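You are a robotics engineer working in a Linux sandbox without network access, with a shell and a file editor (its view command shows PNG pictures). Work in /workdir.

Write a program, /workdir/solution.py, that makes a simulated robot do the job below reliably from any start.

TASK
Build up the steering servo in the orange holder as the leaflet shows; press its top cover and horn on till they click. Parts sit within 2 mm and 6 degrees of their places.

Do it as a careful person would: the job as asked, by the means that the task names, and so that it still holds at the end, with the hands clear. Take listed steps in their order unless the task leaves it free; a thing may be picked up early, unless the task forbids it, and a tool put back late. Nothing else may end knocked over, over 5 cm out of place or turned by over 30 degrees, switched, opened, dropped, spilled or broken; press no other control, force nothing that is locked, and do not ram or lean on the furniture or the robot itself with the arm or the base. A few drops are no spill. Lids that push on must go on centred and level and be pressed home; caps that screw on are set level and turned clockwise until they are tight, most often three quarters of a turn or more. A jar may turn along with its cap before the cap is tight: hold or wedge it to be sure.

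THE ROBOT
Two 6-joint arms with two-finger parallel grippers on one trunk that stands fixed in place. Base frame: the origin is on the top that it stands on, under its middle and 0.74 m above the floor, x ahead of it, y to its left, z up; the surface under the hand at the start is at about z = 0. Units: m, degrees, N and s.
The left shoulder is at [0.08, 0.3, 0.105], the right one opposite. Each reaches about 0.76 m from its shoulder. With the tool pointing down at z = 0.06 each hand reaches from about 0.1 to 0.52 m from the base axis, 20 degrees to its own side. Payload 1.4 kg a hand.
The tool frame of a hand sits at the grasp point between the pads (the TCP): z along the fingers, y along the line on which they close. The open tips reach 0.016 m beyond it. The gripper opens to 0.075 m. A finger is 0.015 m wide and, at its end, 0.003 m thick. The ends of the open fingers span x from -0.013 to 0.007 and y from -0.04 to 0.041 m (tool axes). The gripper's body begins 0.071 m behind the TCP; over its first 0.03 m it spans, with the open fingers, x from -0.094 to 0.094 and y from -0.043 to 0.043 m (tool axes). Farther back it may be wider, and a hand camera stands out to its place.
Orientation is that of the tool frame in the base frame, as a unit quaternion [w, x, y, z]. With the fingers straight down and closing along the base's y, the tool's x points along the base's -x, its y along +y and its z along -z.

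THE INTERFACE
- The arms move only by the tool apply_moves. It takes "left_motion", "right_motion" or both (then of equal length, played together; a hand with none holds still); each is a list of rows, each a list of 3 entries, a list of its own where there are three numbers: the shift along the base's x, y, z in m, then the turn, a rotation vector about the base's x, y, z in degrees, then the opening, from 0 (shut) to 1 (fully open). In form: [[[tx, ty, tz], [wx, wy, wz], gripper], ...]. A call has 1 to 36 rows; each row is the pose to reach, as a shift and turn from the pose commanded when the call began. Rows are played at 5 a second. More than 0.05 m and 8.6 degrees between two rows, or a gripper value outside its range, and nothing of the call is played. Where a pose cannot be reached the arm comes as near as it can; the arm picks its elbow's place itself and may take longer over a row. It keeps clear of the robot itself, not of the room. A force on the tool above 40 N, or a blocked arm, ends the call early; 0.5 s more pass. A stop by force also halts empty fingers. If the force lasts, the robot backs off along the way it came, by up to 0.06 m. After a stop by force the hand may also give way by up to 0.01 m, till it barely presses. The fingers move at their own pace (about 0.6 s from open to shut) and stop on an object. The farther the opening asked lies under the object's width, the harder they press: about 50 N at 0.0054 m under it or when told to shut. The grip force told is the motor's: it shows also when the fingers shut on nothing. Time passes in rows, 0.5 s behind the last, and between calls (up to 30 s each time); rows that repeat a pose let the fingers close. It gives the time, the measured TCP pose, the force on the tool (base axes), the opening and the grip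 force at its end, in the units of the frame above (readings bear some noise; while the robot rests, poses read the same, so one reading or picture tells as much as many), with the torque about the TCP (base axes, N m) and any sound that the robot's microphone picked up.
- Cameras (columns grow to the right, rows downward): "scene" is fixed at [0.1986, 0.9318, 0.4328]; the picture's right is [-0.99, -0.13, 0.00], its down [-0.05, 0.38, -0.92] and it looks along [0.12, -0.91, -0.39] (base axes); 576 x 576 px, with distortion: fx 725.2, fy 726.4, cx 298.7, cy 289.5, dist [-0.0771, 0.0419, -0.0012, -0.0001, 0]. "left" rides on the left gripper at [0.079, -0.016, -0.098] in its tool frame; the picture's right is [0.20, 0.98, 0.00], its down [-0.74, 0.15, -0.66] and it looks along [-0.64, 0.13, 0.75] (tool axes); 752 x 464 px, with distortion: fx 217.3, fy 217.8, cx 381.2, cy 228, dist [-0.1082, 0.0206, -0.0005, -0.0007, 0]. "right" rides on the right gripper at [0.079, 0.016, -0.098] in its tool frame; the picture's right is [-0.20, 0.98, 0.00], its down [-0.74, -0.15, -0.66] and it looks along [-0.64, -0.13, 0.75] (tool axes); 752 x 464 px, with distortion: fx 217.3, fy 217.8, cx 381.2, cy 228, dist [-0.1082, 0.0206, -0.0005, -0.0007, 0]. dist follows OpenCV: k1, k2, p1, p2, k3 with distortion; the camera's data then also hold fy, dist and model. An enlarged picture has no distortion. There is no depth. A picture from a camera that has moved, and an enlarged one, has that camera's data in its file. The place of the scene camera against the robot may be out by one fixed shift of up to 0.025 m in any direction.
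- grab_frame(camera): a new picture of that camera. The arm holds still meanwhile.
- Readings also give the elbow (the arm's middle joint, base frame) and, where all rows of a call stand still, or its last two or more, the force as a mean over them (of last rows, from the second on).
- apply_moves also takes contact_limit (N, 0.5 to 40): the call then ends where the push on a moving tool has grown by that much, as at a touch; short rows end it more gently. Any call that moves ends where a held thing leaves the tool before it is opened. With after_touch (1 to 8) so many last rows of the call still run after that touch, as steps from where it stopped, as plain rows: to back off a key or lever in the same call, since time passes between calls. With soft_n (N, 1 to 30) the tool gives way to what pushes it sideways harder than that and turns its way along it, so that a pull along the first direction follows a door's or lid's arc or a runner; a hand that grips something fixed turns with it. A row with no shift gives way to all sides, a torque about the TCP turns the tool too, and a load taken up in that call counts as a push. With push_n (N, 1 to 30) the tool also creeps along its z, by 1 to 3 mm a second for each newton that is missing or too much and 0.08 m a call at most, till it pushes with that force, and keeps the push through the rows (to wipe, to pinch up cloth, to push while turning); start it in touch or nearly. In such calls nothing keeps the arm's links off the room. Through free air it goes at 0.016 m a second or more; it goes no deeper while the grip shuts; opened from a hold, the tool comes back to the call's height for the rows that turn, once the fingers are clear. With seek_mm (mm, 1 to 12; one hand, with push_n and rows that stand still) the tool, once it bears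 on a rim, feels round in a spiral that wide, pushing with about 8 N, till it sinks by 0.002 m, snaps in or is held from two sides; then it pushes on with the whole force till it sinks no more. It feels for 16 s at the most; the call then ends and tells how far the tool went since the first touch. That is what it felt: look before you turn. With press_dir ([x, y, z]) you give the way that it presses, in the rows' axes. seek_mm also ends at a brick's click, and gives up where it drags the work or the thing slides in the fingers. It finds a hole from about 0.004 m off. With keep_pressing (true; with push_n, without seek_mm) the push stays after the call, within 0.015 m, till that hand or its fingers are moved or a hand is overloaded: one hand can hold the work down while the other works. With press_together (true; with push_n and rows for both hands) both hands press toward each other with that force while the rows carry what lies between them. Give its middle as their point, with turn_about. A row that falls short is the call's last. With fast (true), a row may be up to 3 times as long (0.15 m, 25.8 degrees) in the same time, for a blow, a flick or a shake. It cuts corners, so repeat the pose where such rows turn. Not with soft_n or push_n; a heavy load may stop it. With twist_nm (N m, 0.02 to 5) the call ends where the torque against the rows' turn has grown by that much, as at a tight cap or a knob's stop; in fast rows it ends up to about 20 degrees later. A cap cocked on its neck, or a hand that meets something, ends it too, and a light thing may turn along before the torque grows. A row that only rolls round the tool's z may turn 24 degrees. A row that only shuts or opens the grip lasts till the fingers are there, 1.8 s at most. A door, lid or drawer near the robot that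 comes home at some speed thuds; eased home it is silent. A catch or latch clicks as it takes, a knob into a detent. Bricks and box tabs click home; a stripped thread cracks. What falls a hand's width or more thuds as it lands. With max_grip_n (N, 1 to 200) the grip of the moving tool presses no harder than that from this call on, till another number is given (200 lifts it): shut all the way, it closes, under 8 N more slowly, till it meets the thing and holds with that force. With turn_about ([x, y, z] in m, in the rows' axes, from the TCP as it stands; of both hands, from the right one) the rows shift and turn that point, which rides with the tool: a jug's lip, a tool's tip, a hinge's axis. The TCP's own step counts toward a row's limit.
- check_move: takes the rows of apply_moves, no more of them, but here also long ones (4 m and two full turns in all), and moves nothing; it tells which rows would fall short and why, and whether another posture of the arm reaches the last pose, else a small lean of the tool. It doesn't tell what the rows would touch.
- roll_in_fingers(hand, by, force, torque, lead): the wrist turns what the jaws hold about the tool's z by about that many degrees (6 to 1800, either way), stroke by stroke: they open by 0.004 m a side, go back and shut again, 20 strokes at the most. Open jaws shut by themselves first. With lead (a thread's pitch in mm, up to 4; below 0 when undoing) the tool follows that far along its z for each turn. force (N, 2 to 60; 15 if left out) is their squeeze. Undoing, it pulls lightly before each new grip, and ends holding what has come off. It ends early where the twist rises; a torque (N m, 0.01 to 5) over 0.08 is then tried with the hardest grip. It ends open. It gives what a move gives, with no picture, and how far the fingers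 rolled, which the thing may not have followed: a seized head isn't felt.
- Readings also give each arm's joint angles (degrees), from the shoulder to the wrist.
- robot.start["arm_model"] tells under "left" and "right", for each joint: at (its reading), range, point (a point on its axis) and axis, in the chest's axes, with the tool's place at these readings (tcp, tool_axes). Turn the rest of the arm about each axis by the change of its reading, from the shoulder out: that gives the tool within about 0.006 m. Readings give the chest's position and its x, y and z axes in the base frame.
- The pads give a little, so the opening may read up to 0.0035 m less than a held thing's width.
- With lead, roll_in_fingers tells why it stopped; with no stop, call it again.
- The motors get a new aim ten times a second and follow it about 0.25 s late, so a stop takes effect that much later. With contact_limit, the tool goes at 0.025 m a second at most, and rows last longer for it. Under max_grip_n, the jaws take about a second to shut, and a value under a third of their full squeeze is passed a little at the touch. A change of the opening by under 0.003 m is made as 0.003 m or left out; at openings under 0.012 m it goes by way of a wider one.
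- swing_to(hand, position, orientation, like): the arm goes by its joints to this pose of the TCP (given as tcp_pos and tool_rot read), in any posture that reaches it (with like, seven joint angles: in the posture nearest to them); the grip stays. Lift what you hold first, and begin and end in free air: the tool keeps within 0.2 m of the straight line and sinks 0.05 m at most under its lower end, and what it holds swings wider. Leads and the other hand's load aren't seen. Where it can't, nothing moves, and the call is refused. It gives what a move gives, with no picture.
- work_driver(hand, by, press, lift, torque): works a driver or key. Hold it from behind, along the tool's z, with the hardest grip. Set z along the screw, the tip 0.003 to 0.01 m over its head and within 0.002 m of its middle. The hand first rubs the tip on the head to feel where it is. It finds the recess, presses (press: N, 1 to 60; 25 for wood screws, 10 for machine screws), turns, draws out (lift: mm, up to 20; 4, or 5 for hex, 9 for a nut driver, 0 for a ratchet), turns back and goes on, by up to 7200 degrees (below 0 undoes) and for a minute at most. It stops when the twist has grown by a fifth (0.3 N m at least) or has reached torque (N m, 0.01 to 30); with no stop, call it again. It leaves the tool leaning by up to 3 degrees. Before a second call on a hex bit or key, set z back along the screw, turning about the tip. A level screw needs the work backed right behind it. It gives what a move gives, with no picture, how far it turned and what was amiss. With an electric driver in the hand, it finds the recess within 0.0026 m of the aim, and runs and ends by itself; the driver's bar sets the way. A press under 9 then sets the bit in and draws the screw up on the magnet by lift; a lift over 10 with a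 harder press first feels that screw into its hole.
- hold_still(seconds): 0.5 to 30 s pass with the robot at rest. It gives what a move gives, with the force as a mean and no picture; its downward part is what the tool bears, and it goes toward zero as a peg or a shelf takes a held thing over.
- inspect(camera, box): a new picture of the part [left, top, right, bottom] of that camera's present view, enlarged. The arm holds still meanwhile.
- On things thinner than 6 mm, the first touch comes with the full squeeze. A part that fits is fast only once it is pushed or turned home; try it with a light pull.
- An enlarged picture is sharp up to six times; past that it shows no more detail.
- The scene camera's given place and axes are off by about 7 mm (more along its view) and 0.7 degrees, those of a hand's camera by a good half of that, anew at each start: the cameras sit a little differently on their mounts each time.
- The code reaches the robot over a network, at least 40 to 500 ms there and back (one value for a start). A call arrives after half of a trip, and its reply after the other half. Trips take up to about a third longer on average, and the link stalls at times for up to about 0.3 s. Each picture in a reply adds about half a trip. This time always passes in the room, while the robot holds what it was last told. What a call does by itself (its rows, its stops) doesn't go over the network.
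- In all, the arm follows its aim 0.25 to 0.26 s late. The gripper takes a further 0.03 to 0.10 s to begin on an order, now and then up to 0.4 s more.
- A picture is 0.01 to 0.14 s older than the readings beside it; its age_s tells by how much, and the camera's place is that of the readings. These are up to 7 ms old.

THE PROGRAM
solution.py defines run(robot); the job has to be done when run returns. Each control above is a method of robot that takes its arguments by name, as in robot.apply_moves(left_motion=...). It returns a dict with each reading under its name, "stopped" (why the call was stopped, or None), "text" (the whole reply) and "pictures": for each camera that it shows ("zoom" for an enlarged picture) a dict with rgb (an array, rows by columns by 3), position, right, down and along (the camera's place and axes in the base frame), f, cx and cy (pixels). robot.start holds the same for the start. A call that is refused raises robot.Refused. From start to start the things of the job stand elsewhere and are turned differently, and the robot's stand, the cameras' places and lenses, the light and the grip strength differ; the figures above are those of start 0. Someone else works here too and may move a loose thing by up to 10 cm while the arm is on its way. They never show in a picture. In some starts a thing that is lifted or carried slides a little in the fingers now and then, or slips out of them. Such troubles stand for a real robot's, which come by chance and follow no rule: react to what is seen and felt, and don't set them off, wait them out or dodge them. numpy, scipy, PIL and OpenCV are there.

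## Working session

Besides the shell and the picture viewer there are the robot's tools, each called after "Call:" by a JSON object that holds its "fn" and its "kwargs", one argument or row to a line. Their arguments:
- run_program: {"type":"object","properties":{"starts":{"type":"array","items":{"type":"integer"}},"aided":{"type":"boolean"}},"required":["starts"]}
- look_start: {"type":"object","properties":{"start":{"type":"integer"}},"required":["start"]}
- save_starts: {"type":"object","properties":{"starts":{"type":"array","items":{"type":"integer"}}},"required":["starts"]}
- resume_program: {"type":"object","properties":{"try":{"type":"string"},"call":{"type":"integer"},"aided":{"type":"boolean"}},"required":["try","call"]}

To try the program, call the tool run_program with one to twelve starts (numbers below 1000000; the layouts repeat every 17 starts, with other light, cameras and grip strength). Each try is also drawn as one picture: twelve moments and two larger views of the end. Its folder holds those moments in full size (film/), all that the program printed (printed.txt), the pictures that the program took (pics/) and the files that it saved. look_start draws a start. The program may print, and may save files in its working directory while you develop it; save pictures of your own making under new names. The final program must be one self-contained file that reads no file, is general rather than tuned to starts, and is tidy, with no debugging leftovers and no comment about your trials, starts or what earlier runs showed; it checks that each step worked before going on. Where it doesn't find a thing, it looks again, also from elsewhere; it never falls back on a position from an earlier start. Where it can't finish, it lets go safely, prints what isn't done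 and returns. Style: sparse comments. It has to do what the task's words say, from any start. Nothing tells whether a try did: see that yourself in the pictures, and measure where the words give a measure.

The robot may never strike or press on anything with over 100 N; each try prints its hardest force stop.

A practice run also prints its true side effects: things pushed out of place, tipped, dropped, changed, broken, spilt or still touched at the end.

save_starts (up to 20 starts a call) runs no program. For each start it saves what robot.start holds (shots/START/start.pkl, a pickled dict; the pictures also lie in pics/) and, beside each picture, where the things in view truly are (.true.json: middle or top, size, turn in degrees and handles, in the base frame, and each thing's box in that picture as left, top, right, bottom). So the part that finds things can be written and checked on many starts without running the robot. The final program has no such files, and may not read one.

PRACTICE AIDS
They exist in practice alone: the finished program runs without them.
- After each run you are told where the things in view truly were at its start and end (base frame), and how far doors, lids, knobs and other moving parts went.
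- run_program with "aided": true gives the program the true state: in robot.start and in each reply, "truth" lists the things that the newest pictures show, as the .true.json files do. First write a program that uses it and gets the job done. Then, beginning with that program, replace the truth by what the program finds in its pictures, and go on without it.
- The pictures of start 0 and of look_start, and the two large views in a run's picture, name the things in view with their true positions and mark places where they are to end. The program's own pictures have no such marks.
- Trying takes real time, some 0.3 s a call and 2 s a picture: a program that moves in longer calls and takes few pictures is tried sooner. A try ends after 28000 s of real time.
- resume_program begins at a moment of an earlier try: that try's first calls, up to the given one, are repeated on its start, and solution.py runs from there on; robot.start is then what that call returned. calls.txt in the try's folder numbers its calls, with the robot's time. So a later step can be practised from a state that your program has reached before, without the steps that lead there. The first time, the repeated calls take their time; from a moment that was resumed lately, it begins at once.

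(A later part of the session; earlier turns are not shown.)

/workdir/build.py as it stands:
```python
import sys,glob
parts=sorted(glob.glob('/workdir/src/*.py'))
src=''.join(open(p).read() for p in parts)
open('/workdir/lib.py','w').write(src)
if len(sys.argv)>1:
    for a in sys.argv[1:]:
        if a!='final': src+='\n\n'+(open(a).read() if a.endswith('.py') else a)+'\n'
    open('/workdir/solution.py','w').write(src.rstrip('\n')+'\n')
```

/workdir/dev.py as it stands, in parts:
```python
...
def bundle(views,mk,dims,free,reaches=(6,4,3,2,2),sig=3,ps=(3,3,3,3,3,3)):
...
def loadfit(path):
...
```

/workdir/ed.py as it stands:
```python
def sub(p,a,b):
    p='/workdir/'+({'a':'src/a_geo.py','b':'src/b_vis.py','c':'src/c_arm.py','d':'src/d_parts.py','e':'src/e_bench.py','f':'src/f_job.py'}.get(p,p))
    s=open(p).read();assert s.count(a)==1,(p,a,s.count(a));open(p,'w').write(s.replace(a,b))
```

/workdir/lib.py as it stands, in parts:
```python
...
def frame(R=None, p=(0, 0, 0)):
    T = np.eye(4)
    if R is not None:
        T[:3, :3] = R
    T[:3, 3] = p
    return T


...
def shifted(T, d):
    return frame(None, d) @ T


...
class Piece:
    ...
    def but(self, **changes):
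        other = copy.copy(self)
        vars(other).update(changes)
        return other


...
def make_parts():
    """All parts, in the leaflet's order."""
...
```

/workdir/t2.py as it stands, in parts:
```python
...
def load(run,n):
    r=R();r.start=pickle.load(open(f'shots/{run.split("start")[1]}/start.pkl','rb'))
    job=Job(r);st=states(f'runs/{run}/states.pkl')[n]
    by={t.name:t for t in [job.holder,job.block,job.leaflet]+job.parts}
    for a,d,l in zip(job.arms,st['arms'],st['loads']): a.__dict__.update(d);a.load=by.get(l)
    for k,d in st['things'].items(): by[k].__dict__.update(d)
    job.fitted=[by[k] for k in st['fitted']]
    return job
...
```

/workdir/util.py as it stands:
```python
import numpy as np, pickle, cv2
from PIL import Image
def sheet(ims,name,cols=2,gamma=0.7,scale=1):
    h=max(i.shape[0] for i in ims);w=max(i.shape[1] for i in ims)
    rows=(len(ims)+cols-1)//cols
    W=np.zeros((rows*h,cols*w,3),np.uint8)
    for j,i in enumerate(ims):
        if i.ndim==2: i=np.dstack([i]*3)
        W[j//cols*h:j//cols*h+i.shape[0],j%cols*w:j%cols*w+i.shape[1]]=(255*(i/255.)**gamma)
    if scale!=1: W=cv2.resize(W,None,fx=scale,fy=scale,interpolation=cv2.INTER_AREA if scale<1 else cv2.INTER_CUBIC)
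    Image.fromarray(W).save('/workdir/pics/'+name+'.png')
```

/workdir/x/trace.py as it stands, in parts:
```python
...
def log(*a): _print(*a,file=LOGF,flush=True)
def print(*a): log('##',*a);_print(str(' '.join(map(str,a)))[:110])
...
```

```bash
cd /workdir && cat > sb3.py <<'EOF'
from dev import *
import io,contextlib
rows=pickle.load(open('sb.pkl','rb'))
seal=make_parts()[7]
for p,g,l in rows:
    d=loadfit(p);T=d['T'][0] if len(d['T'])==1 else None
    if T is None: continue
    y=T[0,:3]*[1,1,0];y/=norm(y);x=np.cross(y,[0,0,1])
    R=np.array([x,y,[0,0,1]]).T
    P=np.concatenate([m.P for m in seal.model]);Q=np.concatenate([m.P for m in d['model']])
    ray=T[:3,3]/norm(T[:3,3])
    T1=d['fit'];T1=shifted(T1,-ray*((T1[:3,3]-T[:3,3])@ray))
    # tool y in the camera frame
    side=1 if ' l ' in ''.join(k for k in open(p[:-8]+'log.txt') if p[-8:-4] in k or 'f%03d'%(int(p[-7:-4])-1) in k) else -1
    ty=np.array([.98,.15*side,.13*side]);y=ty@T1[:3,:3];y[2]=0;y/=norm(y);x=np.cross(y,[0,0,1]);T1=T1@frame(np.array([x,y,[0,0,1]]).T)
    mk=lambda D:[m.but(P=m.P*[1+D['x'+m.name]/8,1+D['y'+m.name]/8,1+D['z']/4]) for m in seal.model]
    print(p[5:],g,side,end=' ')
    o=io.StringIO()
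    with contextlib.redirect_stdout(o): bundle([(d['shot'],T1)],mk,dict(xlip=0,ylip=0,xrim=0,yrim=0,z=0),['xlip','ylip','xrim','yrim'],ps=(.01,.01,.01,.3,.3,.01),sig=1)
    print(o.getvalue().replace('\n',' '))
EOF
python3 sb3.py
```

```text
034_start35/f165.pkl 13.9 1 xlip=0.03(0.07) ylip=-0.84(0.07) xrim=0.01(0.03) yrim=-0.67(0.05) lip:0.94/0.44 rim:0.92/0.22 
034_start38/f153.pkl 15.1 1 xlip=0.24(0.07) ylip=-0.02(0.06) xrim=0.15(0.03) yrim=0.01(0.06) lip:0.72/0.38 rim:0.94/0.29 
034_start41/f170.pkl 15.2 1 xlip=0.14(0.05) ylip=0.05(0.05) xrim=0.08(0.03) yrim=0.11(0.04) lip:0.93/0.18 rim:0.98/0.21 
034_start42/f284.pkl 11.8 1 xlip=0.01(0.08) ylip=0.14(0.17) xrim=0.08(0.03) yrim=-1.46(0.07) lip:0.41/1.04 rim:0.49/1.20 
034_start43/f157.pkl 15.5 1 xlip=-0.32(0.07) ylip=-0.13(0.07) xrim=-0.17(0.03) yrim=-0.21(0.03) lip:0.75/0.37 rim:0.98/0.18 
038_start44/f161.pkl 14.9 1 xlip=0.02(0.09) ylip=0.04(0.06) xrim=0.20(0.03) yrim=-0.07(0.06) lip:0.64/0.73 rim:0.96/0.26 
038_start45/f123.pkl 14.8 1 xlip=0.25(0.06) ylip=0.12(0.06) xrim=0.23(0.03) yrim=0.06(0.07) lip:0.89/0.18 rim:0.94/0.18 
038_start46/f122.pkl 15.0 1 xlip=0.19(0.08) ylip=0.07(0.06) xrim=0.21(0.03) yrim=0.15(0.04) lip:0.97/0.64 rim:1.00/0.24 
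038_start47/f122.pkl 15.2 1 xlip=0.04(0.06) ylip=0.03(0.05) xrim=0.14(0.03) yrim=0.19(0.05) lip:0.95/0.42 rim:0.93/0.17 
038_start48/f116.pkl 15.2 1 xlip=0.20(0.08) ylip=0.07(0.06) xrim=0.13(0.03) yrim=0.24(0.05) lip:0.89/0.51 rim:1.00/0.19 
038_start49/f162.pkl 15.2 1 xlip=-0.07(0.08) ylip=0.11(0.07) xrim=0.17(0.03) yrim=0.18(0.05) lip:0.65/0.81 rim:0.91/0.16 
038_start50/f127.pkl 15.2 1 xlip=0.15(0.07) ylip=-0.03(0.06) xrim=0.12(0.03) yrim=0.11(0.05) lip:0.92/0.37 rim:0.98/0.13 
038_start51/f139.pkl 14.9 1 xlip=0.20(0.05) ylip=-0.00(0.05) xrim=0.18(0.03) yrim=0.11(0.05) lip:0.90/0.21 rim:0.96/0.21 
038_start52/f133.pkl 15.2 1 xlip=0.28(0.07) ylip=0.04(0.05) xrim=0.14(0.03) yrim=0.23(0.04) lip:0.81/0.45 rim:1.00/0.15 
038_start53/f135.pkl 14.9 -1 xlip=0.21(0.06) ylip=0.05(0.06) xrim=0.18(0.03) yrim=0.05(0.05) lip:0.93/0.24 rim:1.00/0.26 
041_start54/f131.pkl 15.0 1 xlip=0.17(0.06) ylip=0.01(0.05) xrim=0.19(0.03) yrim=0.17(0.05) lip:0.97/0.36 rim:0.96/0.28 
041_start55/f141.pkl 15.2 1 xlip=0.04(0.07) ylip=0.08(0.06) xrim=-0.03(0.03) yrim=-0.04(0.03) lip:0.73/0.51 rim:0.95/0.21 
041_start56/f124.pkl 15.2 1 xlip=0.17(0.08) ylip=0.09(0.07) xrim=0.17(0.03) yrim=0.15(0.05) lip:0.87/0.48 rim:0.93/0.21 
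041_start57/f128.pkl 15.2 1 xlip=0.38(0.14) ylip=-0.10(0.08) xrim=-0.08(0.08) yrim=0.11(0.08) lip:0.69/0.81 rim:0.92/0.21 
041_start58/f134.pkl 15.1 1 xlip=-0.01(0.08) ylip=0.14(0.06) xrim=0.25(0.03) yrim=-0.00(0.05) lip:0.81/0.66 rim:0.88/0.40 
041_start59/f132.pkl 14.8 1 xlip=0.33(0.07) ylip=0.07(0.06) xrim=0.21(0.03) yrim=0.11(0.07) lip:0.80/0.31 rim:0.82/0.14 
041_start60/f133.pkl 15.1 1 xlip=-0.01(0.09) ylip=0.07(0.07) xrim=0.19(0.03) yrim=-0.06(0.05) lip:0.68/0.73 rim:0.94/0.18 
041_start62/f134.pkl 14.8 1 xlip=0.25(0.05) ylip=0.01(0.04) xrim=0.22(0.03) yrim=0.16(0.06) lip:0.97/0.19 rim:0.98/0.27 
041_start65/f124.pkl 15.1 1 xlip=0.22(0.08) ylip=0.11(0.07) xrim=0.14(0.03) yrim=0.12(0.06) lip:0.76/0.49 rim:0.94/0.19 
041_start67/f131.pkl 15.1 1 xlip=0.28(0.06) ylip=0.03(0.06) xrim=0.16(0.03) yrim=0.21(0.07) lip:0.91/0.38 rim:0.98/0.22 
```

```bash
cd /workdir && for d in runs/03[3-7]_start* ; do python3 - "$d" <<'EOF'
import sys,re
d=sys.argv[1];part=None;out=[]
try: L=open(d+'/log.txt').read().split('\n')
except: sys.exit()
for l in L:
    if l.startswith('== plan'): part=l[8:].split(' (')[0]
    if part=='dust seal':
        if l.startswith('    took'): out.append('TOOK '+re.sub(' +',' ',l[9:]).split('call')[0])
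        if l.startswith('    load'): out.append(re.sub(' +',' ',l[9:]).split('change')[0])
        if l.startswith('    lowered'): out.append(l.strip()[8:])
if out: print(d[5:],' '.join(out))
EOF
done
```

```text
033_start34 TOOK [ 0.92 0. 11.82] gap 15.0  TOOK [ 1.56 -0.01 16.18] gap 12.6  [ 2.24 0.07 17.55]  [ 1.93 0.01 17.44]  False [ 2. -0.04 17.3 ]  True
033_start35 TOOK [ 2.43 0. 17.63] gap 15.1  TOOK [ 2.22 -0. 13. ] gap 12.5  TOOK [ 1.7 0.01 15.6 ] gap 14.9  TOOK [ 2.01 0. 17.15] gap 13.9  [-0.01 1.08 20.43]  [ 2.38 0.49 13.34]  False [ 1.87 0.49 14.04]  [ 0.99 0.2 14.03]  [ 1.12 0.13 13.75]  True
033_start36 TOOK [ 1.11 -0.01 12.28] gap 14.8  TOOK [ 5.41 0. 18.3 ] gap 12.5  [ 2.97 -0.31 20.62]  True
033_start37 TOOK [ 1.83 0.01 13.74] gap 15.1  TOOK [ 3.88 -0.01 17.69] gap 14.5  [ 2.46 0.29 20.11]  True
033_start42 TOOK [ 1.56 0.01 12.69] gap 15.0  TOOK [ 6.15 0.01 18.57] gap 13.2  [ 6.15 0.01 18.57]  [ 6.15 0.01 18.57]  True
034_start35 TOOK [ 1.57 0. 14.56] gap 15.1  TOOK [ 2.22 0. 17.16] gap 13.9  [ 1.86 0.08 17.62]  True
034_start38 TOOK [ 2.2 0. 11.42] gap 15.1  [ 2.92 -0.01 10.23]  [ 3.53 -0.16 9.35]  True
034_start40 TOOK [ 1.27 -0. 13.22] gap 15.0  [-2.25 1.24 18.61]  [-2.02 1.25 18.28]  False [-2.5 1.34 18.88]  [-0.58 0.77 15.39]  False [-0.59 0.78 15.36]  [-0.05 0.65 14.65]  False [ 0.06 0.62 14.51]  [ 0.59 0.53 13.74]  True
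034_start41 TOOK [ 3.61 0. 14.14] gap 15.2  [ 4.37 -0.04 13.5 ]  [ 5.35 -0.13 12.11]  True
034_start42 TOOK [ 1.77 -0. 11.88] gap 15.0  TOOK [ 0.94 -0. 18.57] gap 11.8  [ 0.56 0.23 18.26]  True
034_start43 TOOK [ 1.93 -0. 13.4 ] gap 15.1  TOOK [ 1.6 -0. 16.81] gap 15.5  [ 0.8 0.21 19.15]  True
```

```bash
cd /workdir && python3 - <<'EOF'
from ed import sub
sub('d',"""        \"\"\"Its outlines between fingers with this gap.\"\"\"
        squash = [1, min((gap + 0.8) / self.width, 1) if self.give else 1, 1]
""","""        \"\"\"Its outlines between fingers with this gap; a soft part is squashed and bulges.\"\"\"
        squash = [1.01, min((gap + 1.1) / self.width, 1), 1] if self.give else 1
""")
EOF
python3 build.py final && cat rg.py && timeout 550 python3 rg.py | tail -40
```

```text
from reach import *
for k in sorted(L):
    out=[]
    for i in (0,6,8):
        job=layout(k);fit_up_to(job,i);part=job.parts[i]
        g=job.plan(part,part.pose);s=f'{part.name[:4]} {g.rating:.0f}/{g.arm.side[0]}{g.lean}'
        if g.rating<0:
            t=time.time();arm=g.arm;part.width=g.width;part.held=inv(job.grasp(part,part.pose,g.yaw,g.lean))@part.pose;arm.load=part
            for n,pose in enumerate(itertools.islice(job.free_spots(arm),40)):
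                h=job.plan(part,level(pose,0))
                if h.rating>25: break
            s+=f' -> spot {n} {pose[:2,3]} {h.rating:.0f}/{h.arm.side[0]}{h.lean} {time.time()-t:.0f}s'
        out.append(s)
    print(k,' | '.join(out),flush=True)
0 case 34/l0 | top  32/l8 | horn 34/l0
1 case 34/l0 | top  34/l0 | horn 34/l0
2 case 33/r0 | top  33/r0 | horn 26/r0
3 case 34/l0 | top  28/l0 | horn 34/l0
4 case 34/l0 | top  34/l0 | horn 34/l0
5 case 34/l0 | top  32/l8 | horn 33/l0
6 case 34/l0 | top  24/l0 | horn 34/l0
7 case 34/l0 | top  34/l0 | horn 23/l16
8 case 31/l16 | top  34/l0 | horn 32/l0
9 case 32/l8 | top  32/l8 | horn 34/l0
10 case 34/l0 | top  32/l0 | horn 33/l0
11 case 34/l0 | top  33/l0 | horn -100/l40 -> spot 0 [250. -30.] 34/l0 1s
13 case 32/l8 | top  29/l0 | horn 34/l0
14 case 34/l0 | top  30/l8 | horn -100/l40 -> spot 0 [220.   0.] 34/l0 1s
15 case 34/l0 | top  34/l0 | horn 34/l0
16 case 34/l0 | top  34/l0 | horn 30/r0
```

```bash
cd /workdir && python3 - <<'EOF'
import ast,re,collections
src=open('solution.py').read()
t=ast.parse(src)
defs=collections.Counter();uses=collections.Counter()
for n in ast.walk(t):
    if isinstance(n,(ast.FunctionDef,ast.ClassDef)): defs[n.name]+=1
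    if isinstance(n,ast.Name): (uses if isinstance(n.ctx,ast.Load) else defs)[n.id]+=1
    if isinstance(n,ast.Attribute): (uses if isinstance(n.ctx,ast.Load) else defs)[n.attr]+=1
    if isinstance(n,(ast.Import,ast.ImportFrom)):
        for a in n.names: defs[a.asname or a.name]+=1
print('unused',[k for k in defs if not uses[k]])
for f in ast.walk(t):
    if isinstance(f,ast.FunctionDef):
        loads={n.id for n in ast.walk(f) if isinstance(n,ast.Name) and isinstance(n.ctx,ast.Load)}
        st={n.id for n in ast.walk(f) if isinstance(n,ast.Name) and isinstance(n.ctx,ast.Store)}|{a.arg for a in f.args.args}
        u=st-loads-{'_','self'}
        if u: print(f.name,u)
print(len(src.split('\n')),max(map(len,src.split('\n'))),re.findall(r'open\(|pickle|truth|#.*',src))
EOF
```

```text
unused ['_']
1590 138 ['# ---------------------------------------------------------------- geometry', '# ---------------------------------------------------------------- fitting outlines to pictures', '# ---------------------------------------------------------------- the arms', '# ---------------------------------------------------------------- the things on the bench', '# ---------------------------------------------------------------- finding things and getting about', '# ---------------------------------------------------------------- the job', '# the tilt of a gear that rests on its rim and its hub, halfway from upside down']
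```

Call:
{"fn": "run_program", "kwargs": {
  "starts": [29,30,61,63,64,66,68,69,70,71]
}}

```text
start 29: the program ran to its end; ended at 442 s after 370 calls; force stops 0; side effects: none; picture: runs/042_start29/film.png
truly, at the start (base frame, m): servo case middle [0.17, 0.169, 0.03], turned 114.0 degrees; servo gear middle [0.416, 0.184, 0.024], turned -109.0 degrees; servo gear middle [0.45, 0.282, 0.025], turned -109.0 degrees; servo gear middle [0.5, 0.265, 0.025], turned -109.0 degrees; output gear middle [0.433, 0.233, 0.034], turned -109.0 degrees; ball bearing middle [0.483, 0.216, 0.023], turned -109.0 degrees; dust seal middle [0.466, 0.167, 0.022], turned -109.0 degrees; servo top cover middle [0.209, -0.01, 0.015], turned -173.0 degrees; servo horn middle [0.395, 0.058, 0.006], turned -177.0 degrees; peg block middle [0.458, 0.224, 0.013], turned -109.0 degrees; notebook middle [0.191, -0.438, 0.007], turned -143.0 degrees; leaflet middle [0.501, -0.1, 0.133], turned -132.0 degrees
truly, at the end (base frame, m): servo case middle [0.319, 0.099, 0.036], turned -135.0 degrees; servo gear middle [0.319, 0.099, 0.048], turned 168.0 degrees; servo gear middle [0.307, 0.088, 0.053], turned 146.0 degrees; servo gear middle [0.319, 0.099, 0.058], turned 120.0 degrees; output gear middle [0.307, 0.088, 0.071], turned 124.0 degrees; ball bearing middle [0.307, 0.088, 0.067], turned 124.0 degrees; dust seal middle [0.307, 0.088, 0.075], turned 105.0 degrees; servo top cover middle [0.319, 0.099, 0.059], turned -135.0 degrees; servo horn middle [0.307, 0.088, 0.082], turned 89.0 degrees; notebook middle [0.191, -0.438, 0.007], turned -143.0 degrees; peg block middle [0.458, 0.224, 0.013], turned -109.0 degrees; leaflet middle [0.501, -0.1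, 0.133], turned -132.0 degrees
The servo is built.

start 30: the program ran to its end; ended at 520 s after 354 calls; force stops 0; side effects: none; picture: runs/042_start30/film.png
truly, at the start (base frame, m): servo case middle [0.176, 0.18, 0.03], turned -169.0 degrees; servo gear middle [0.488, 0.318, 0.024], turned -125.0 degrees; servo gear middle [0.547, 0.404, 0.025], turned -125.0 degrees; servo gear middle [0.59, 0.374, 0.025], turned -125.0 degrees; output gear middle [0.517, 0.361, 0.034], turned -125.0 degrees; ball bearing middle [0.56, 0.331, 0.023], turned -125.0 degrees; dust seal middle [0.53, 0.289, 0.022], turned -125.0 degrees; servo top cover middle [0.509, 0.156, 0.015], turned 63.0 degrees; servo horn middle [0.199, -0.004, 0.006], turned -51.0 degrees; notebook middle [0.262, -0.368, 0.007], turned -143.0 degrees; leaflet middle [0.555, -0.034, 0.133], turned -141.0 degrees
truly, at the end (base frame, m): servo case middle [0.389, 0.17, 0.036], turned -135.0 degrees; servo gear middle [0.39, 0.17, 0.048], turned 113.0 degrees; servo gear middle [0.378, 0.158, 0.053], turned 74.0 degrees; servo gear middle [0.39, 0.17, 0.058], turned 108.0 degrees; output gear middle [0.378, 0.158, 0.071], turned 18.0 degrees; ball bearing middle [0.378, 0.158, 0.067], turned 112.0 degrees; dust seal middle [0.378, 0.159, 0.075], turned 11.0 degrees; servo top cover middle [0.389, 0.17, 0.059], turned -135.0 degrees; servo horn middle [0.378, 0.158, 0.082], turned -135.0 degrees; notebook middle [0.262, -0.368, 0.007], turned -143.0 degrees; peg block middle [0.539, 0.346, 0.013], turned -125.0 degrees; leaflet middle [0.555, -0.034, 0.133], turned -141.0 degrees
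The servo is built.

start 61: the program ran to its end; ended at 469 s after 375 calls; force stops 0; side effects: none; picture: runs/042_start61/film.png
truly, at the start (base frame, m): servo case middle [0.241, 0.071, 0.03], turned -163.0 degrees; servo gear middle [0.339, 0.37, 0.024], turned -155.0 degrees; servo gear middle [0.434, 0.413, 0.025], turned -155.0 degrees; servo gear middle [0.456, 0.366, 0.025], turned -155.0 degrees; output gear middle [0.387, 0.392, 0.034], turned -155.0 degrees; ball bearing middle [0.408, 0.344, 0.023], turned -155.0 degrees; dust seal middle [0.361, 0.323, 0.022], turned -155.0 degrees; servo top cover middle [0.311, -0.068, 0.015], turned -10.0 degrees; servo horn middle [0.139, 0.055, 0.006], turned -147.0 degrees; peg block middle [0.398, 0.368, 0.013], turned -155.0 degrees; notebook middle [0.262, -0.368, 0.007], turned -143.0 degrees; leaflet middle [0.596, 0.083, 0.133], turned -115.0 degrees
truly, at the end (base frame, m): servo case middle [0.389, 0.169, 0.036], turned -135.0 degrees; servo gear middle [0.39, 0.17, 0.048], turned -66.0 degrees; servo gear middle [0.39, 0.17, 0.058], turned -138.0 degrees; output gear middle [0.377, 0.158, 0.071], turned 51.0 degrees; dust seal middle [0.378, 0.157, 0.075], turned 22.0 degrees; servo top cover middle [0.389, 0.169, 0.059], turned -135.0 degrees; servo horn middle [0.377, 0.158, 0.082], turned 1.0 degrees; notebook middle [0.262, -0.368, 0.007], turned -143.0 degrees; peg block middle [0.398, 0.368, 0.013], turned -155.0 degrees
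The servo is built.

start 63: the program ran to its end; ended at 399 s after 327 calls; force stops 0; side effects: none; picture: runs/042_start63/film.png
truly, at the start (base frame, m): servo case middle [0.17, 0.169, 0.03], turned 114.0 degrees; servo gear middle [0.416, 0.184, 0.024], turned -109.0 degrees; servo gear middle [0.45, 0.282, 0.025], turned -109.0 degrees; servo gear middle [0.5, 0.265, 0.025], turned -109.0 degrees; output gear middle [0.433, 0.233, 0.034], turned -109.0 degrees; ball bearing middle [0.483, 0.216, 0.023], turned -109.0 degrees; dust seal middle [0.466, 0.167, 0.022], turned -109.0 degrees; servo top cover middle [0.209, -0.01, 0.015], turned -173.0 degrees; servo horn middle [0.395, 0.058, 0.006], turned -177.0 degrees; peg block middle [0.458, 0.224, 0.013], turned -109.0 degrees; notebook middle [0.191, -0.438, 0.007], turned -143.0 degrees; leaflet middle [0.501, -0.1, 0.133], turned -132.0 degrees
truly, at the end (base frame, m): servo case middle [0.318, 0.099, 0.036], turned -135.0 degrees; servo gear middle [0.319, 0.1, 0.048], turned -166.0 degrees; servo gear middle [0.307, 0.088, 0.053], turned 148.0 degrees; servo gear middle [0.319, 0.1, 0.058], turned 119.0 degrees; output gear middle [0.307, 0.088, 0.071], turned 125.0 degrees; ball bearing middle [0.307, 0.088, 0.067], turned 127.0 degrees; dust seal middle [0.307, 0.088, 0.075], turned 119.0 degrees; servo top cover middle [0.318, 0.099, 0.059], turned -135.0 degrees; servo horn middle [0.307, 0.088, 0.082], turned 90.0 degrees; notebook middle [0.191, -0.438, 0.007], turned -143.0 degrees; peg block middle [0.458, 0.224, 0.013], turned -109.0 degrees; leaflet middle [0.501, -0.1, 0.133], turned -132.0 degrees
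The servo is built.

start 64: the program ran to its end; ended at 500 s after 429 calls; force stops 0; side effects: none; picture: runs/042_start64/film.png
truly, at the start (base frame, m): servo case middle [0.176, 0.18, 0.03], turned -169.0 degrees; servo gear middle [0.488, 0.318, 0.024], turned -125.0 degrees; servo gear middle [0.547, 0.404, 0.025], turned -125.0 degrees; servo gear middle [0.59, 0.374, 0.025], turned -125.0 degrees; output gear middle [0.517, 0.361, 0.034], turned -125.0 degrees; ball bearing middle [0.56, 0.331, 0.023], turned -125.0 degrees; dust seal middle [0.53, 0.289, 0.022], turned -125.0 degrees; servo top cover middle [0.509, 0.156, 0.015], turned 63.0 degrees; servo horn middle [0.199, -0.004, 0.006], turned -51.0 degrees; notebook middle [0.262, -0.368, 0.007], turned -143.0 degrees; leaflet middle [0.555, -0.034, 0.133], turned -141.0 degrees
truly, at the end (base frame, m): servo case middle [0.389, 0.17, 0.036], turned -135.0 degrees; servo gear middle [0.39, 0.171, 0.048], turned 109.0 degrees; servo gear middle [0.378, 0.158, 0.053], turned 74.0 degrees; servo gear middle [0.389, 0.17, 0.058], turned 94.0 degrees; output gear middle [0.377, 0.158, 0.071], turned 4.0 degrees; ball bearing middle [0.377, 0.158, 0.067], turned 114.0 degrees; dust seal middle [0.378, 0.158, 0.075], turned 13.0 degrees; servo top cover middle [0.389, 0.17, 0.059], turned -135.0 degrees; servo horn middle [0.377, 0.158, 0.082], turned -90.0 degrees; notebook middle [0.262, -0.368, 0.007], turned -143.0 degrees; peg block middle [0.539, 0.346, 0.013], turned -125.0 degrees; leaflet middle [0.555, -0.034, 0.133], turned -141.0 degrees
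The servo is built.

start 66: the program ran to its end; ended at 459 s after 350 calls; force stops 0; side effects: none; picture: runs/042_start66/film.png
truly, at the start (base frame, m): servo case middle [0.219, 0.034, 0.03], turned -107.0 degrees; servo gear middle [0.408, 0.227, 0.024], turned -101.0 degrees; servo gear middle [0.427, 0.329, 0.025], turned -101.0 degrees; servo gear middle [0.478, 0.32, 0.025], turned -101.0 degrees; output gear middle [0.418, 0.278, 0.034], turned -101.0 degrees; ball bearing middle [0.469, 0.269, 0.023], turned -101.0 degrees; dust seal middle [0.459, 0.218, 0.022], turned -101.0 degrees; servo top cover middle [0.171, 0.088, 0.015], turned 34.0 degrees; servo horn middle [0.177, -0.143, 0.006], turned 24.0 degrees; peg block middle [0.443, 0.273, 0.013], turned -101.0 degrees; notebook middle [0.191, -0.438, 0.007], turned -143.0 degrees; leaflet middle [0.495, -0.102, 0.133], turned -133.0 degrees
truly, at the end (base frame, m): servo case middle [0.319, 0.099, 0.036], turned -135.0 degrees; servo gear middle [0.319, 0.1, 0.048], turned -175.0 degrees; output gear middle [0.307, 0.087, 0.071], turned 86.0 degrees; ball bearing middle [0.307, 0.087, 0.067], turned 111.0 degrees; dust seal middle [0.307, 0.087, 0.075], turned 142.0 degrees; servo top cover middle [0.319, 0.099, 0.059], turned -135.0 degrees; servo horn middle [0.307, 0.087, 0.082], turned -90.0 degrees; notebook middle [0.191, -0.438, 0.007], turned -143.0 degrees; peg block middle [0.443, 0.274, 0.013], turned -100.0 degrees; leaflet middle [0.495, -0.102, 0.133], turned -133.0 degrees
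The servo is built.

start 68: the program ran to its end; ended at 458 s after 355 calls; force stops 0; side effects: none; picture: runs/042_start68/film.png
truly, at the start (base frame, m): servo case middle [0.268, -0.006, 0.03], turned 123.0 degrees; servo gear middle [0.356, 0.273, 0.024], turned -123.0 degrees; servo gear middle [0.413, 0.36, 0.025], turned -123.0 degrees; servo gear middle [0.457, 0.331, 0.025], turned -123.0 degrees; output gear middle [0.385, 0.317, 0.034], turned -123.0 degrees; ball bearing middle [0.428, 0.288, 0.023], turned -123.0 degrees; dust seal middle [0.399, 0.245, 0.022], turned -123.0 degrees; servo top cover middle [0.221, -0.107, 0.015], turned 56.0 degrees; servo horn middle [0.324, 0.209, 0.006], turned -69.0 degrees; peg block middle [0.406, 0.302, 0.013], turned -123.0 degrees; notebook middle [0.191, -0.438, 0.007], turned -143.0 degrees; leaflet middle [0.562, 0.001, 0.133], turned -126.0 degrees
truly, at the end (base frame, m): servo case middle [0.318, 0.099, 0.036], turned -135.0 degrees; servo gear middle [0.318, 0.099, 0.048], turned 124.0 degrees; output gear middle [0.306, 0.087, 0.071], turned 84.0 degrees; dust seal middle [0.306, 0.087, 0.075], turned 113.0 degrees; servo top cover middle [0.318, 0.099, 0.059], turned -135.0 degrees; servo horn middle [0.306, 0.087, 0.082], turned 180.0 degrees; notebook middle [0.191, -0.438, 0.007], turned -143.0 degrees; peg block middle [0.406, 0.302, 0.013], turned -123.0 degrees
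The servo is built.

start 69: the program ran to its end; ended at 456 s after 360 calls; force stops 0; side effects: none; picture: runs/042_start69/film.png
truly, at the start (base frame, m): servo case middle [0.358, 0.303, 0.03], turned 70.0 degrees; servo gear middle [0.451, 0.209, 0.024], turned -109.0 degrees; servo gear middle [0.485, 0.307, 0.025], turned -109.0 degrees; servo gear middle [0.534, 0.29, 0.025], turned -109.0 degrees; output gear middle [0.468, 0.258, 0.034], turned -109.0 degrees; ball bearing middle [0.517, 0.241, 0.023], turned -109.0 degrees; dust seal middle [0.5, 0.192, 0.022], turned -109.0 degrees; servo top cover middle [0.178, 0.117, 0.015], turned -44.0 degrees; servo horn middle [0.464, 0.093, 0.006], turned -31.0 degrees; peg block middle [0.492, 0.25, 0.013], turned -109.0 degrees; notebook middle [0.191, -0.438, 0.007], turned -143.0 degrees; leaflet middle [0.496, -0.098, 0.133], turned -132.0 degrees
truly, at the end (base frame, m): servo case middle [0.317, 0.099, 0.036], turned -135.0 degrees; servo gear middle [0.318, 0.1, 0.048], turned 127.0 degrees; servo gear middle [0.306, 0.087, 0.053], turned 128.0 degrees; servo gear middle [0.318, 0.1, 0.058], turned 25.0 degrees; output gear middle [0.306, 0.088, 0.071], turned 148.0 degrees; ball bearing middle [0.306, 0.088, 0.067], turned 47.0 degrees; dust seal middle [0.306, 0.087, 0.075], turned 74.0 degrees; servo top cover middle [0.317, 0.099, 0.059], turned -135.0 degrees; servo horn middle [0.306, 0.088, 0.082], turned 135.0 degrees; notebook middle [0.191, -0.438, 0.007], turned -143.0 degrees; peg block middle [0.492, 0.25, 0.013], turned -109.0 degrees; leaflet middle [0.496, -0.098, 0.133], turned -132.0 degrees
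The servo is built.

start 70: the program ran to its end; ended at 592 s after 372 calls; force stops 0; side effects: none; picture: runs/042_start70/film.png
truly, at the start (base frame, m): servo case middle [0.416, -0.355, 0.03], turned -92.0 degrees; servo gear middle [0.13, -0.004, 0.024], turned -125.0 degrees; servo gear middle [0.19, 0.081, 0.025], turned -125.0 degrees; servo gear middle [0.233, 0.051, 0.025], turned -125.0 degrees; output gear middle [0.16, 0.039, 0.034], turned -125.0 degrees; ball bearing middle [0.202, 0.008, 0.023], turned -125.0 degrees; dust seal middle [0.172, -0.034, 0.022], turned -125.0 degrees; servo top cover middle [0.26, -0.313, 0.015], turned 149.0 degrees; servo horn middle [0.331, -0.232, 0.006], turned -75.0 degrees; parts bin middle [0.605, 0.315, 0.063], turned -86.0 degrees; leaflet middle [0.579, -0.127, 0.133], turned -81.0 degrees; peg block middle [0.181, 0.024, 0.013], turned -125.0 degrees; thumb nut middle [0.32, 0.665, 0.006], turned -90.0 degrees; notebook middle [0.595, -0.625, 0.007], turned -98.0 degrees; thumb nut middle [0.27, 0.665, 0.006], turned -90.0 degrees; white body shell middle [0.605, 0.671, 0.043], turned 90.0 degrees
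truly, at the end (base frame, m): servo case middle [0.305, -0.155, 0.036], turned -90.0 degrees; output gear middle [0.306, -0.171, 0.071], turned 22.0 degrees; dust seal middle [0.305, -0.171, 0.075], turned 78.0 degrees; servo top cover middle [0.305, -0.155, 0.059], turned -90.0 degrees; servo horn middle [0.306, -0.171, 0.082], turned -45.0 degrees; thumb nut middle [0.27, 0.665, 0.006], turned -90.0 degrees; peg block middle [0.181, 0.024, 0.013], turned -125.0 degrees; finned controller middle [0.205, 0.695, 0.011], turned -90.0 degrees; motor heat sink middle [0.12, 0.695, 0.025], turned -90.0 degrees; leaflet middle [0.579, -0.127, 0.133], turned -81.0 degrees; parts bin middle [0.605, 0.315, 0.063], turned -86.0 degrees
The servo is built.

start 71: the program ran to its end; ended at 499 s after 345 calls; force stops 0; side effects: none; picture: runs/042_start71/film.png
truly, at the start (base frame, m): servo case middle [0.303, -0.019, 0.03], turned 35.0 degrees; servo gear middle [0.424, 0.221, 0.024], turned -130.0 degrees; servo gear middle [0.49, 0.301, 0.025], turned -130.0 degrees; servo gear middle [0.531, 0.268, 0.025], turned -130.0 degrees; output gear middle [0.457, 0.261, 0.034], turned -130.0 degrees; ball bearing middle [0.497, 0.228, 0.023], turned -130.0 degrees; dust seal middle [0.464, 0.188, 0.022], turned -130.0 degrees; servo top cover middle [0.18, 0.179, 0.015], turned 107.0 degrees; servo horn middle [0.185, -0.043, 0.006], turned -156.0 degrees; peg block middle [0.477, 0.245, 0.013], turned -130.0 degrees; notebook middle [0.191, -0.438, 0.007], turned -143.0 degrees; leaflet middle [0.521, -0.047, 0.133], turned -140.0 degrees
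truly, at the end (base frame, m): servo case middle [0.318, 0.099, 0.036], turned -135.0 degrees; servo gear middle [0.319, 0.1, 0.048], turned 106.0 degrees; servo gear middle [0.307, 0.087, 0.053], turned 141.0 degrees; servo gear middle [0.319, 0.1, 0.058], turned -5.0 degrees; output gear middle [0.307, 0.087, 0.071], turned 56.0 degrees; ball bearing middle [0.307, 0.087, 0.067], turned 32.0 degrees; dust seal middle [0.307, 0.087, 0.075], turned 113.0 degrees; servo top cover middle [0.318, 0.099, 0.059], turned -135.0 degrees; servo horn middle [0.307, 0.087, 0.082], turned 90.0 degrees; notebook middle [0.191, -0.438, 0.007], turned -143.0 degrees; peg block middle [0.477, 0.245, 0.013], turned -130.0 degrees; leaflet middle [0.521, -0.047, 0.133], turned -140.0 degrees
The servo is built.
```

View /workdir/runs/042_start70/film.png

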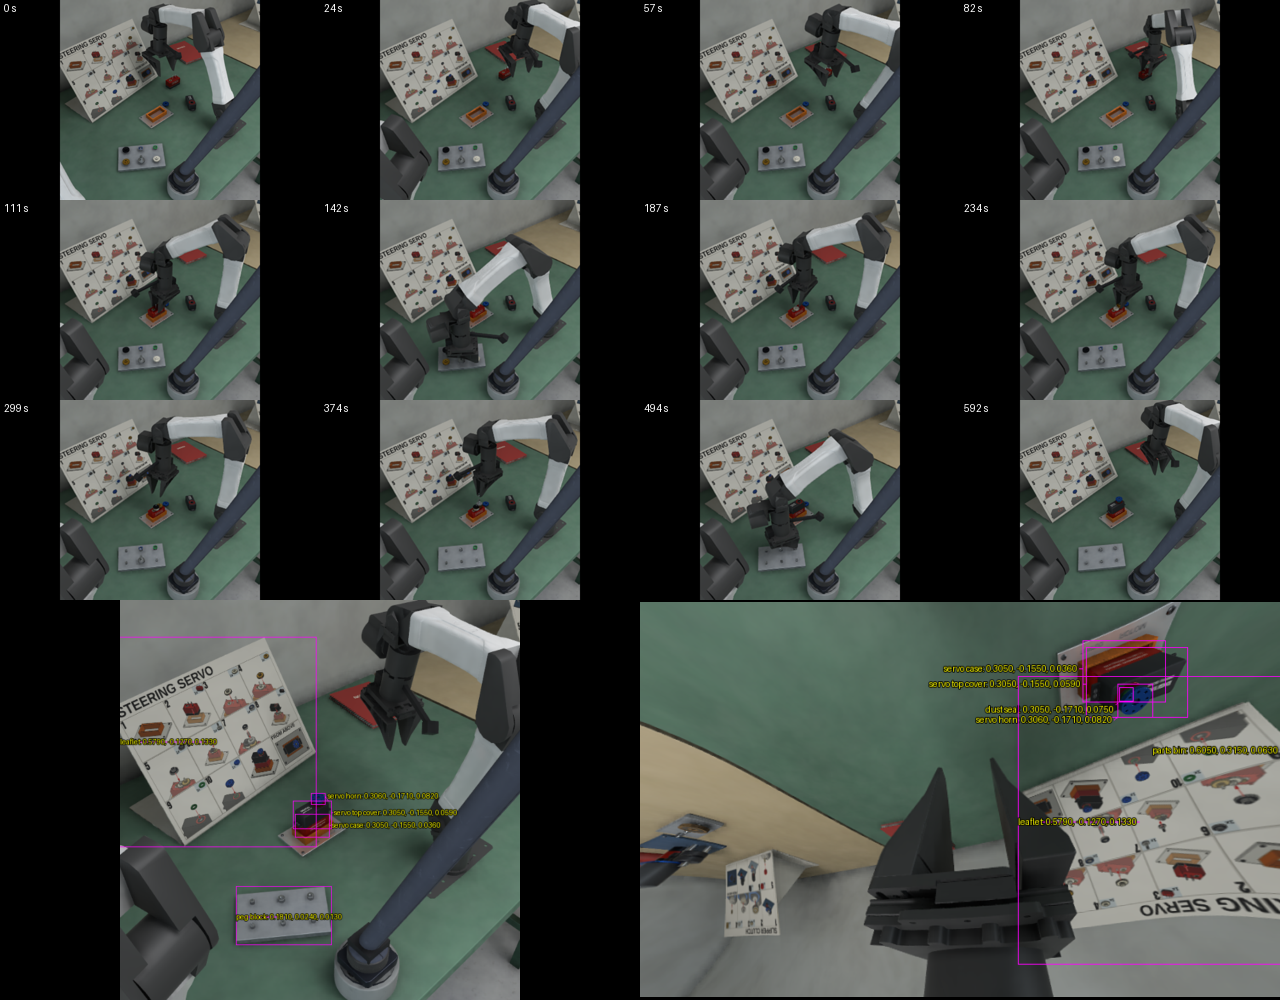

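View /workdir/runs/042_start68/film.png

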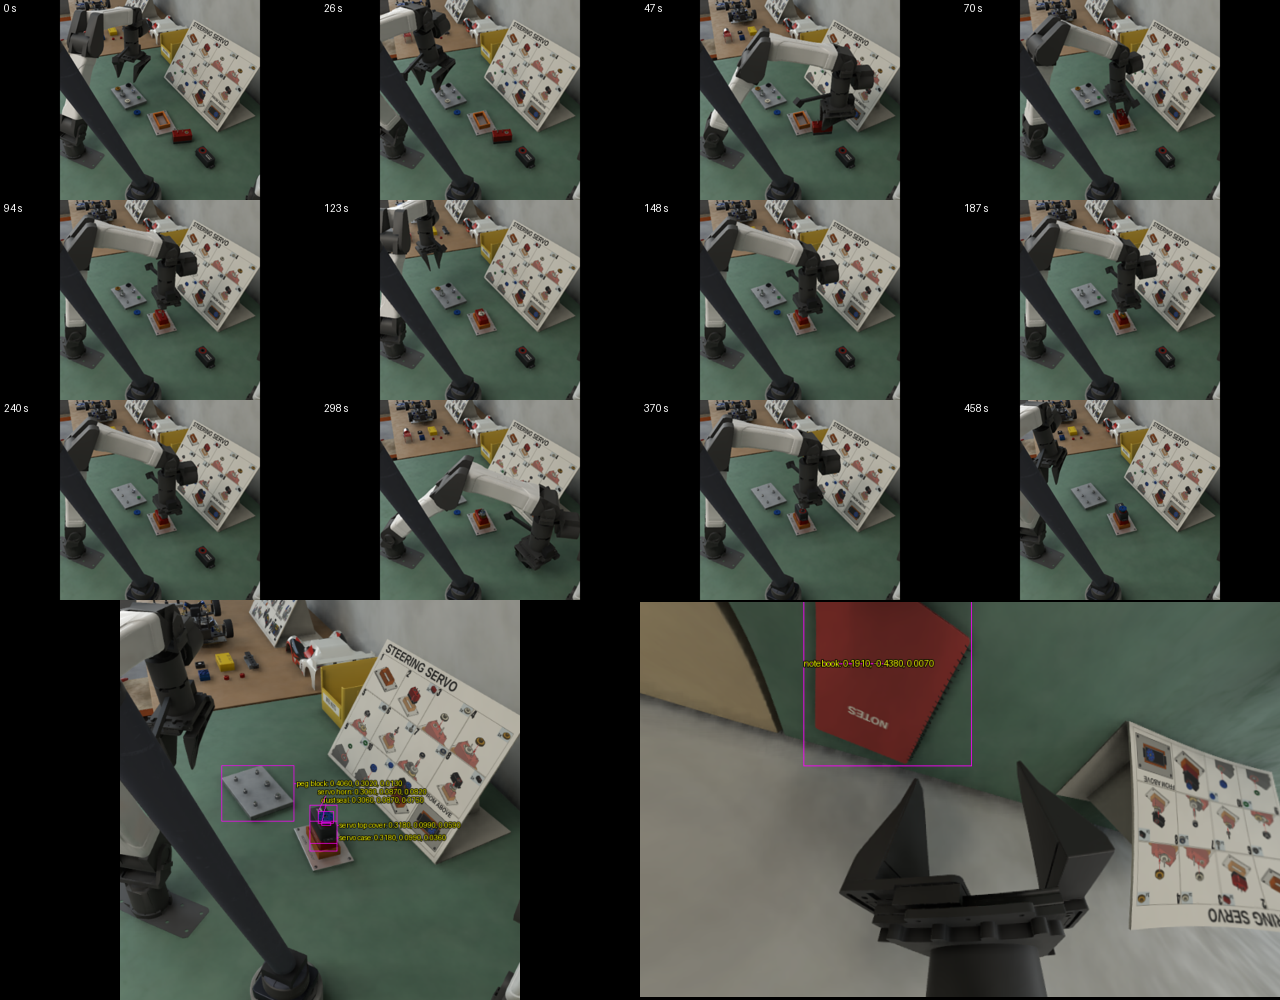

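```bash
cd /workdir && cp solution.py final_v1.py && rm -rf src_v5 && cp -r src src_v5 && ls runs/042_start70 runs/042_start70/film && ls runs/042_start70/pics | wc -l && for d in runs/042_*; do echo $d $(cat $d/printed.txt); done; head -5 runs/042_start70/calls.txt | cut -c1-200
```

```text
runs/042_start70:
calls.txt
film
film.png
pics
printed.txt
solution.py

runs/042_start70/film:
00_0s.png
01_24s.png
02_57s.png
03_82s.png
04_111s.png
05_142s.png
06_187s.png
07_234s.png
08_299s.png
09_374s.png
10_494s.png
11_592s.png
350
runs/042_start29 The servo is built.
runs/042_start30 The servo is built.
runs/042_start61 The servo is built.
runs/042_start63 The servo is built.
runs/042_start64 The servo is built.
runs/042_start66 The servo is built.
runs/042_start68 The servo is built.
runs/042_start69 The servo is built.
runs/042_start70 The servo is built.
runs/042_start71 The servo is built.
1 3.0 s apply_moves
2 6.1 s apply_moves
3 8.1 s apply_moves
4 8.4 s inspect
5 9.1 s grab_frame
```

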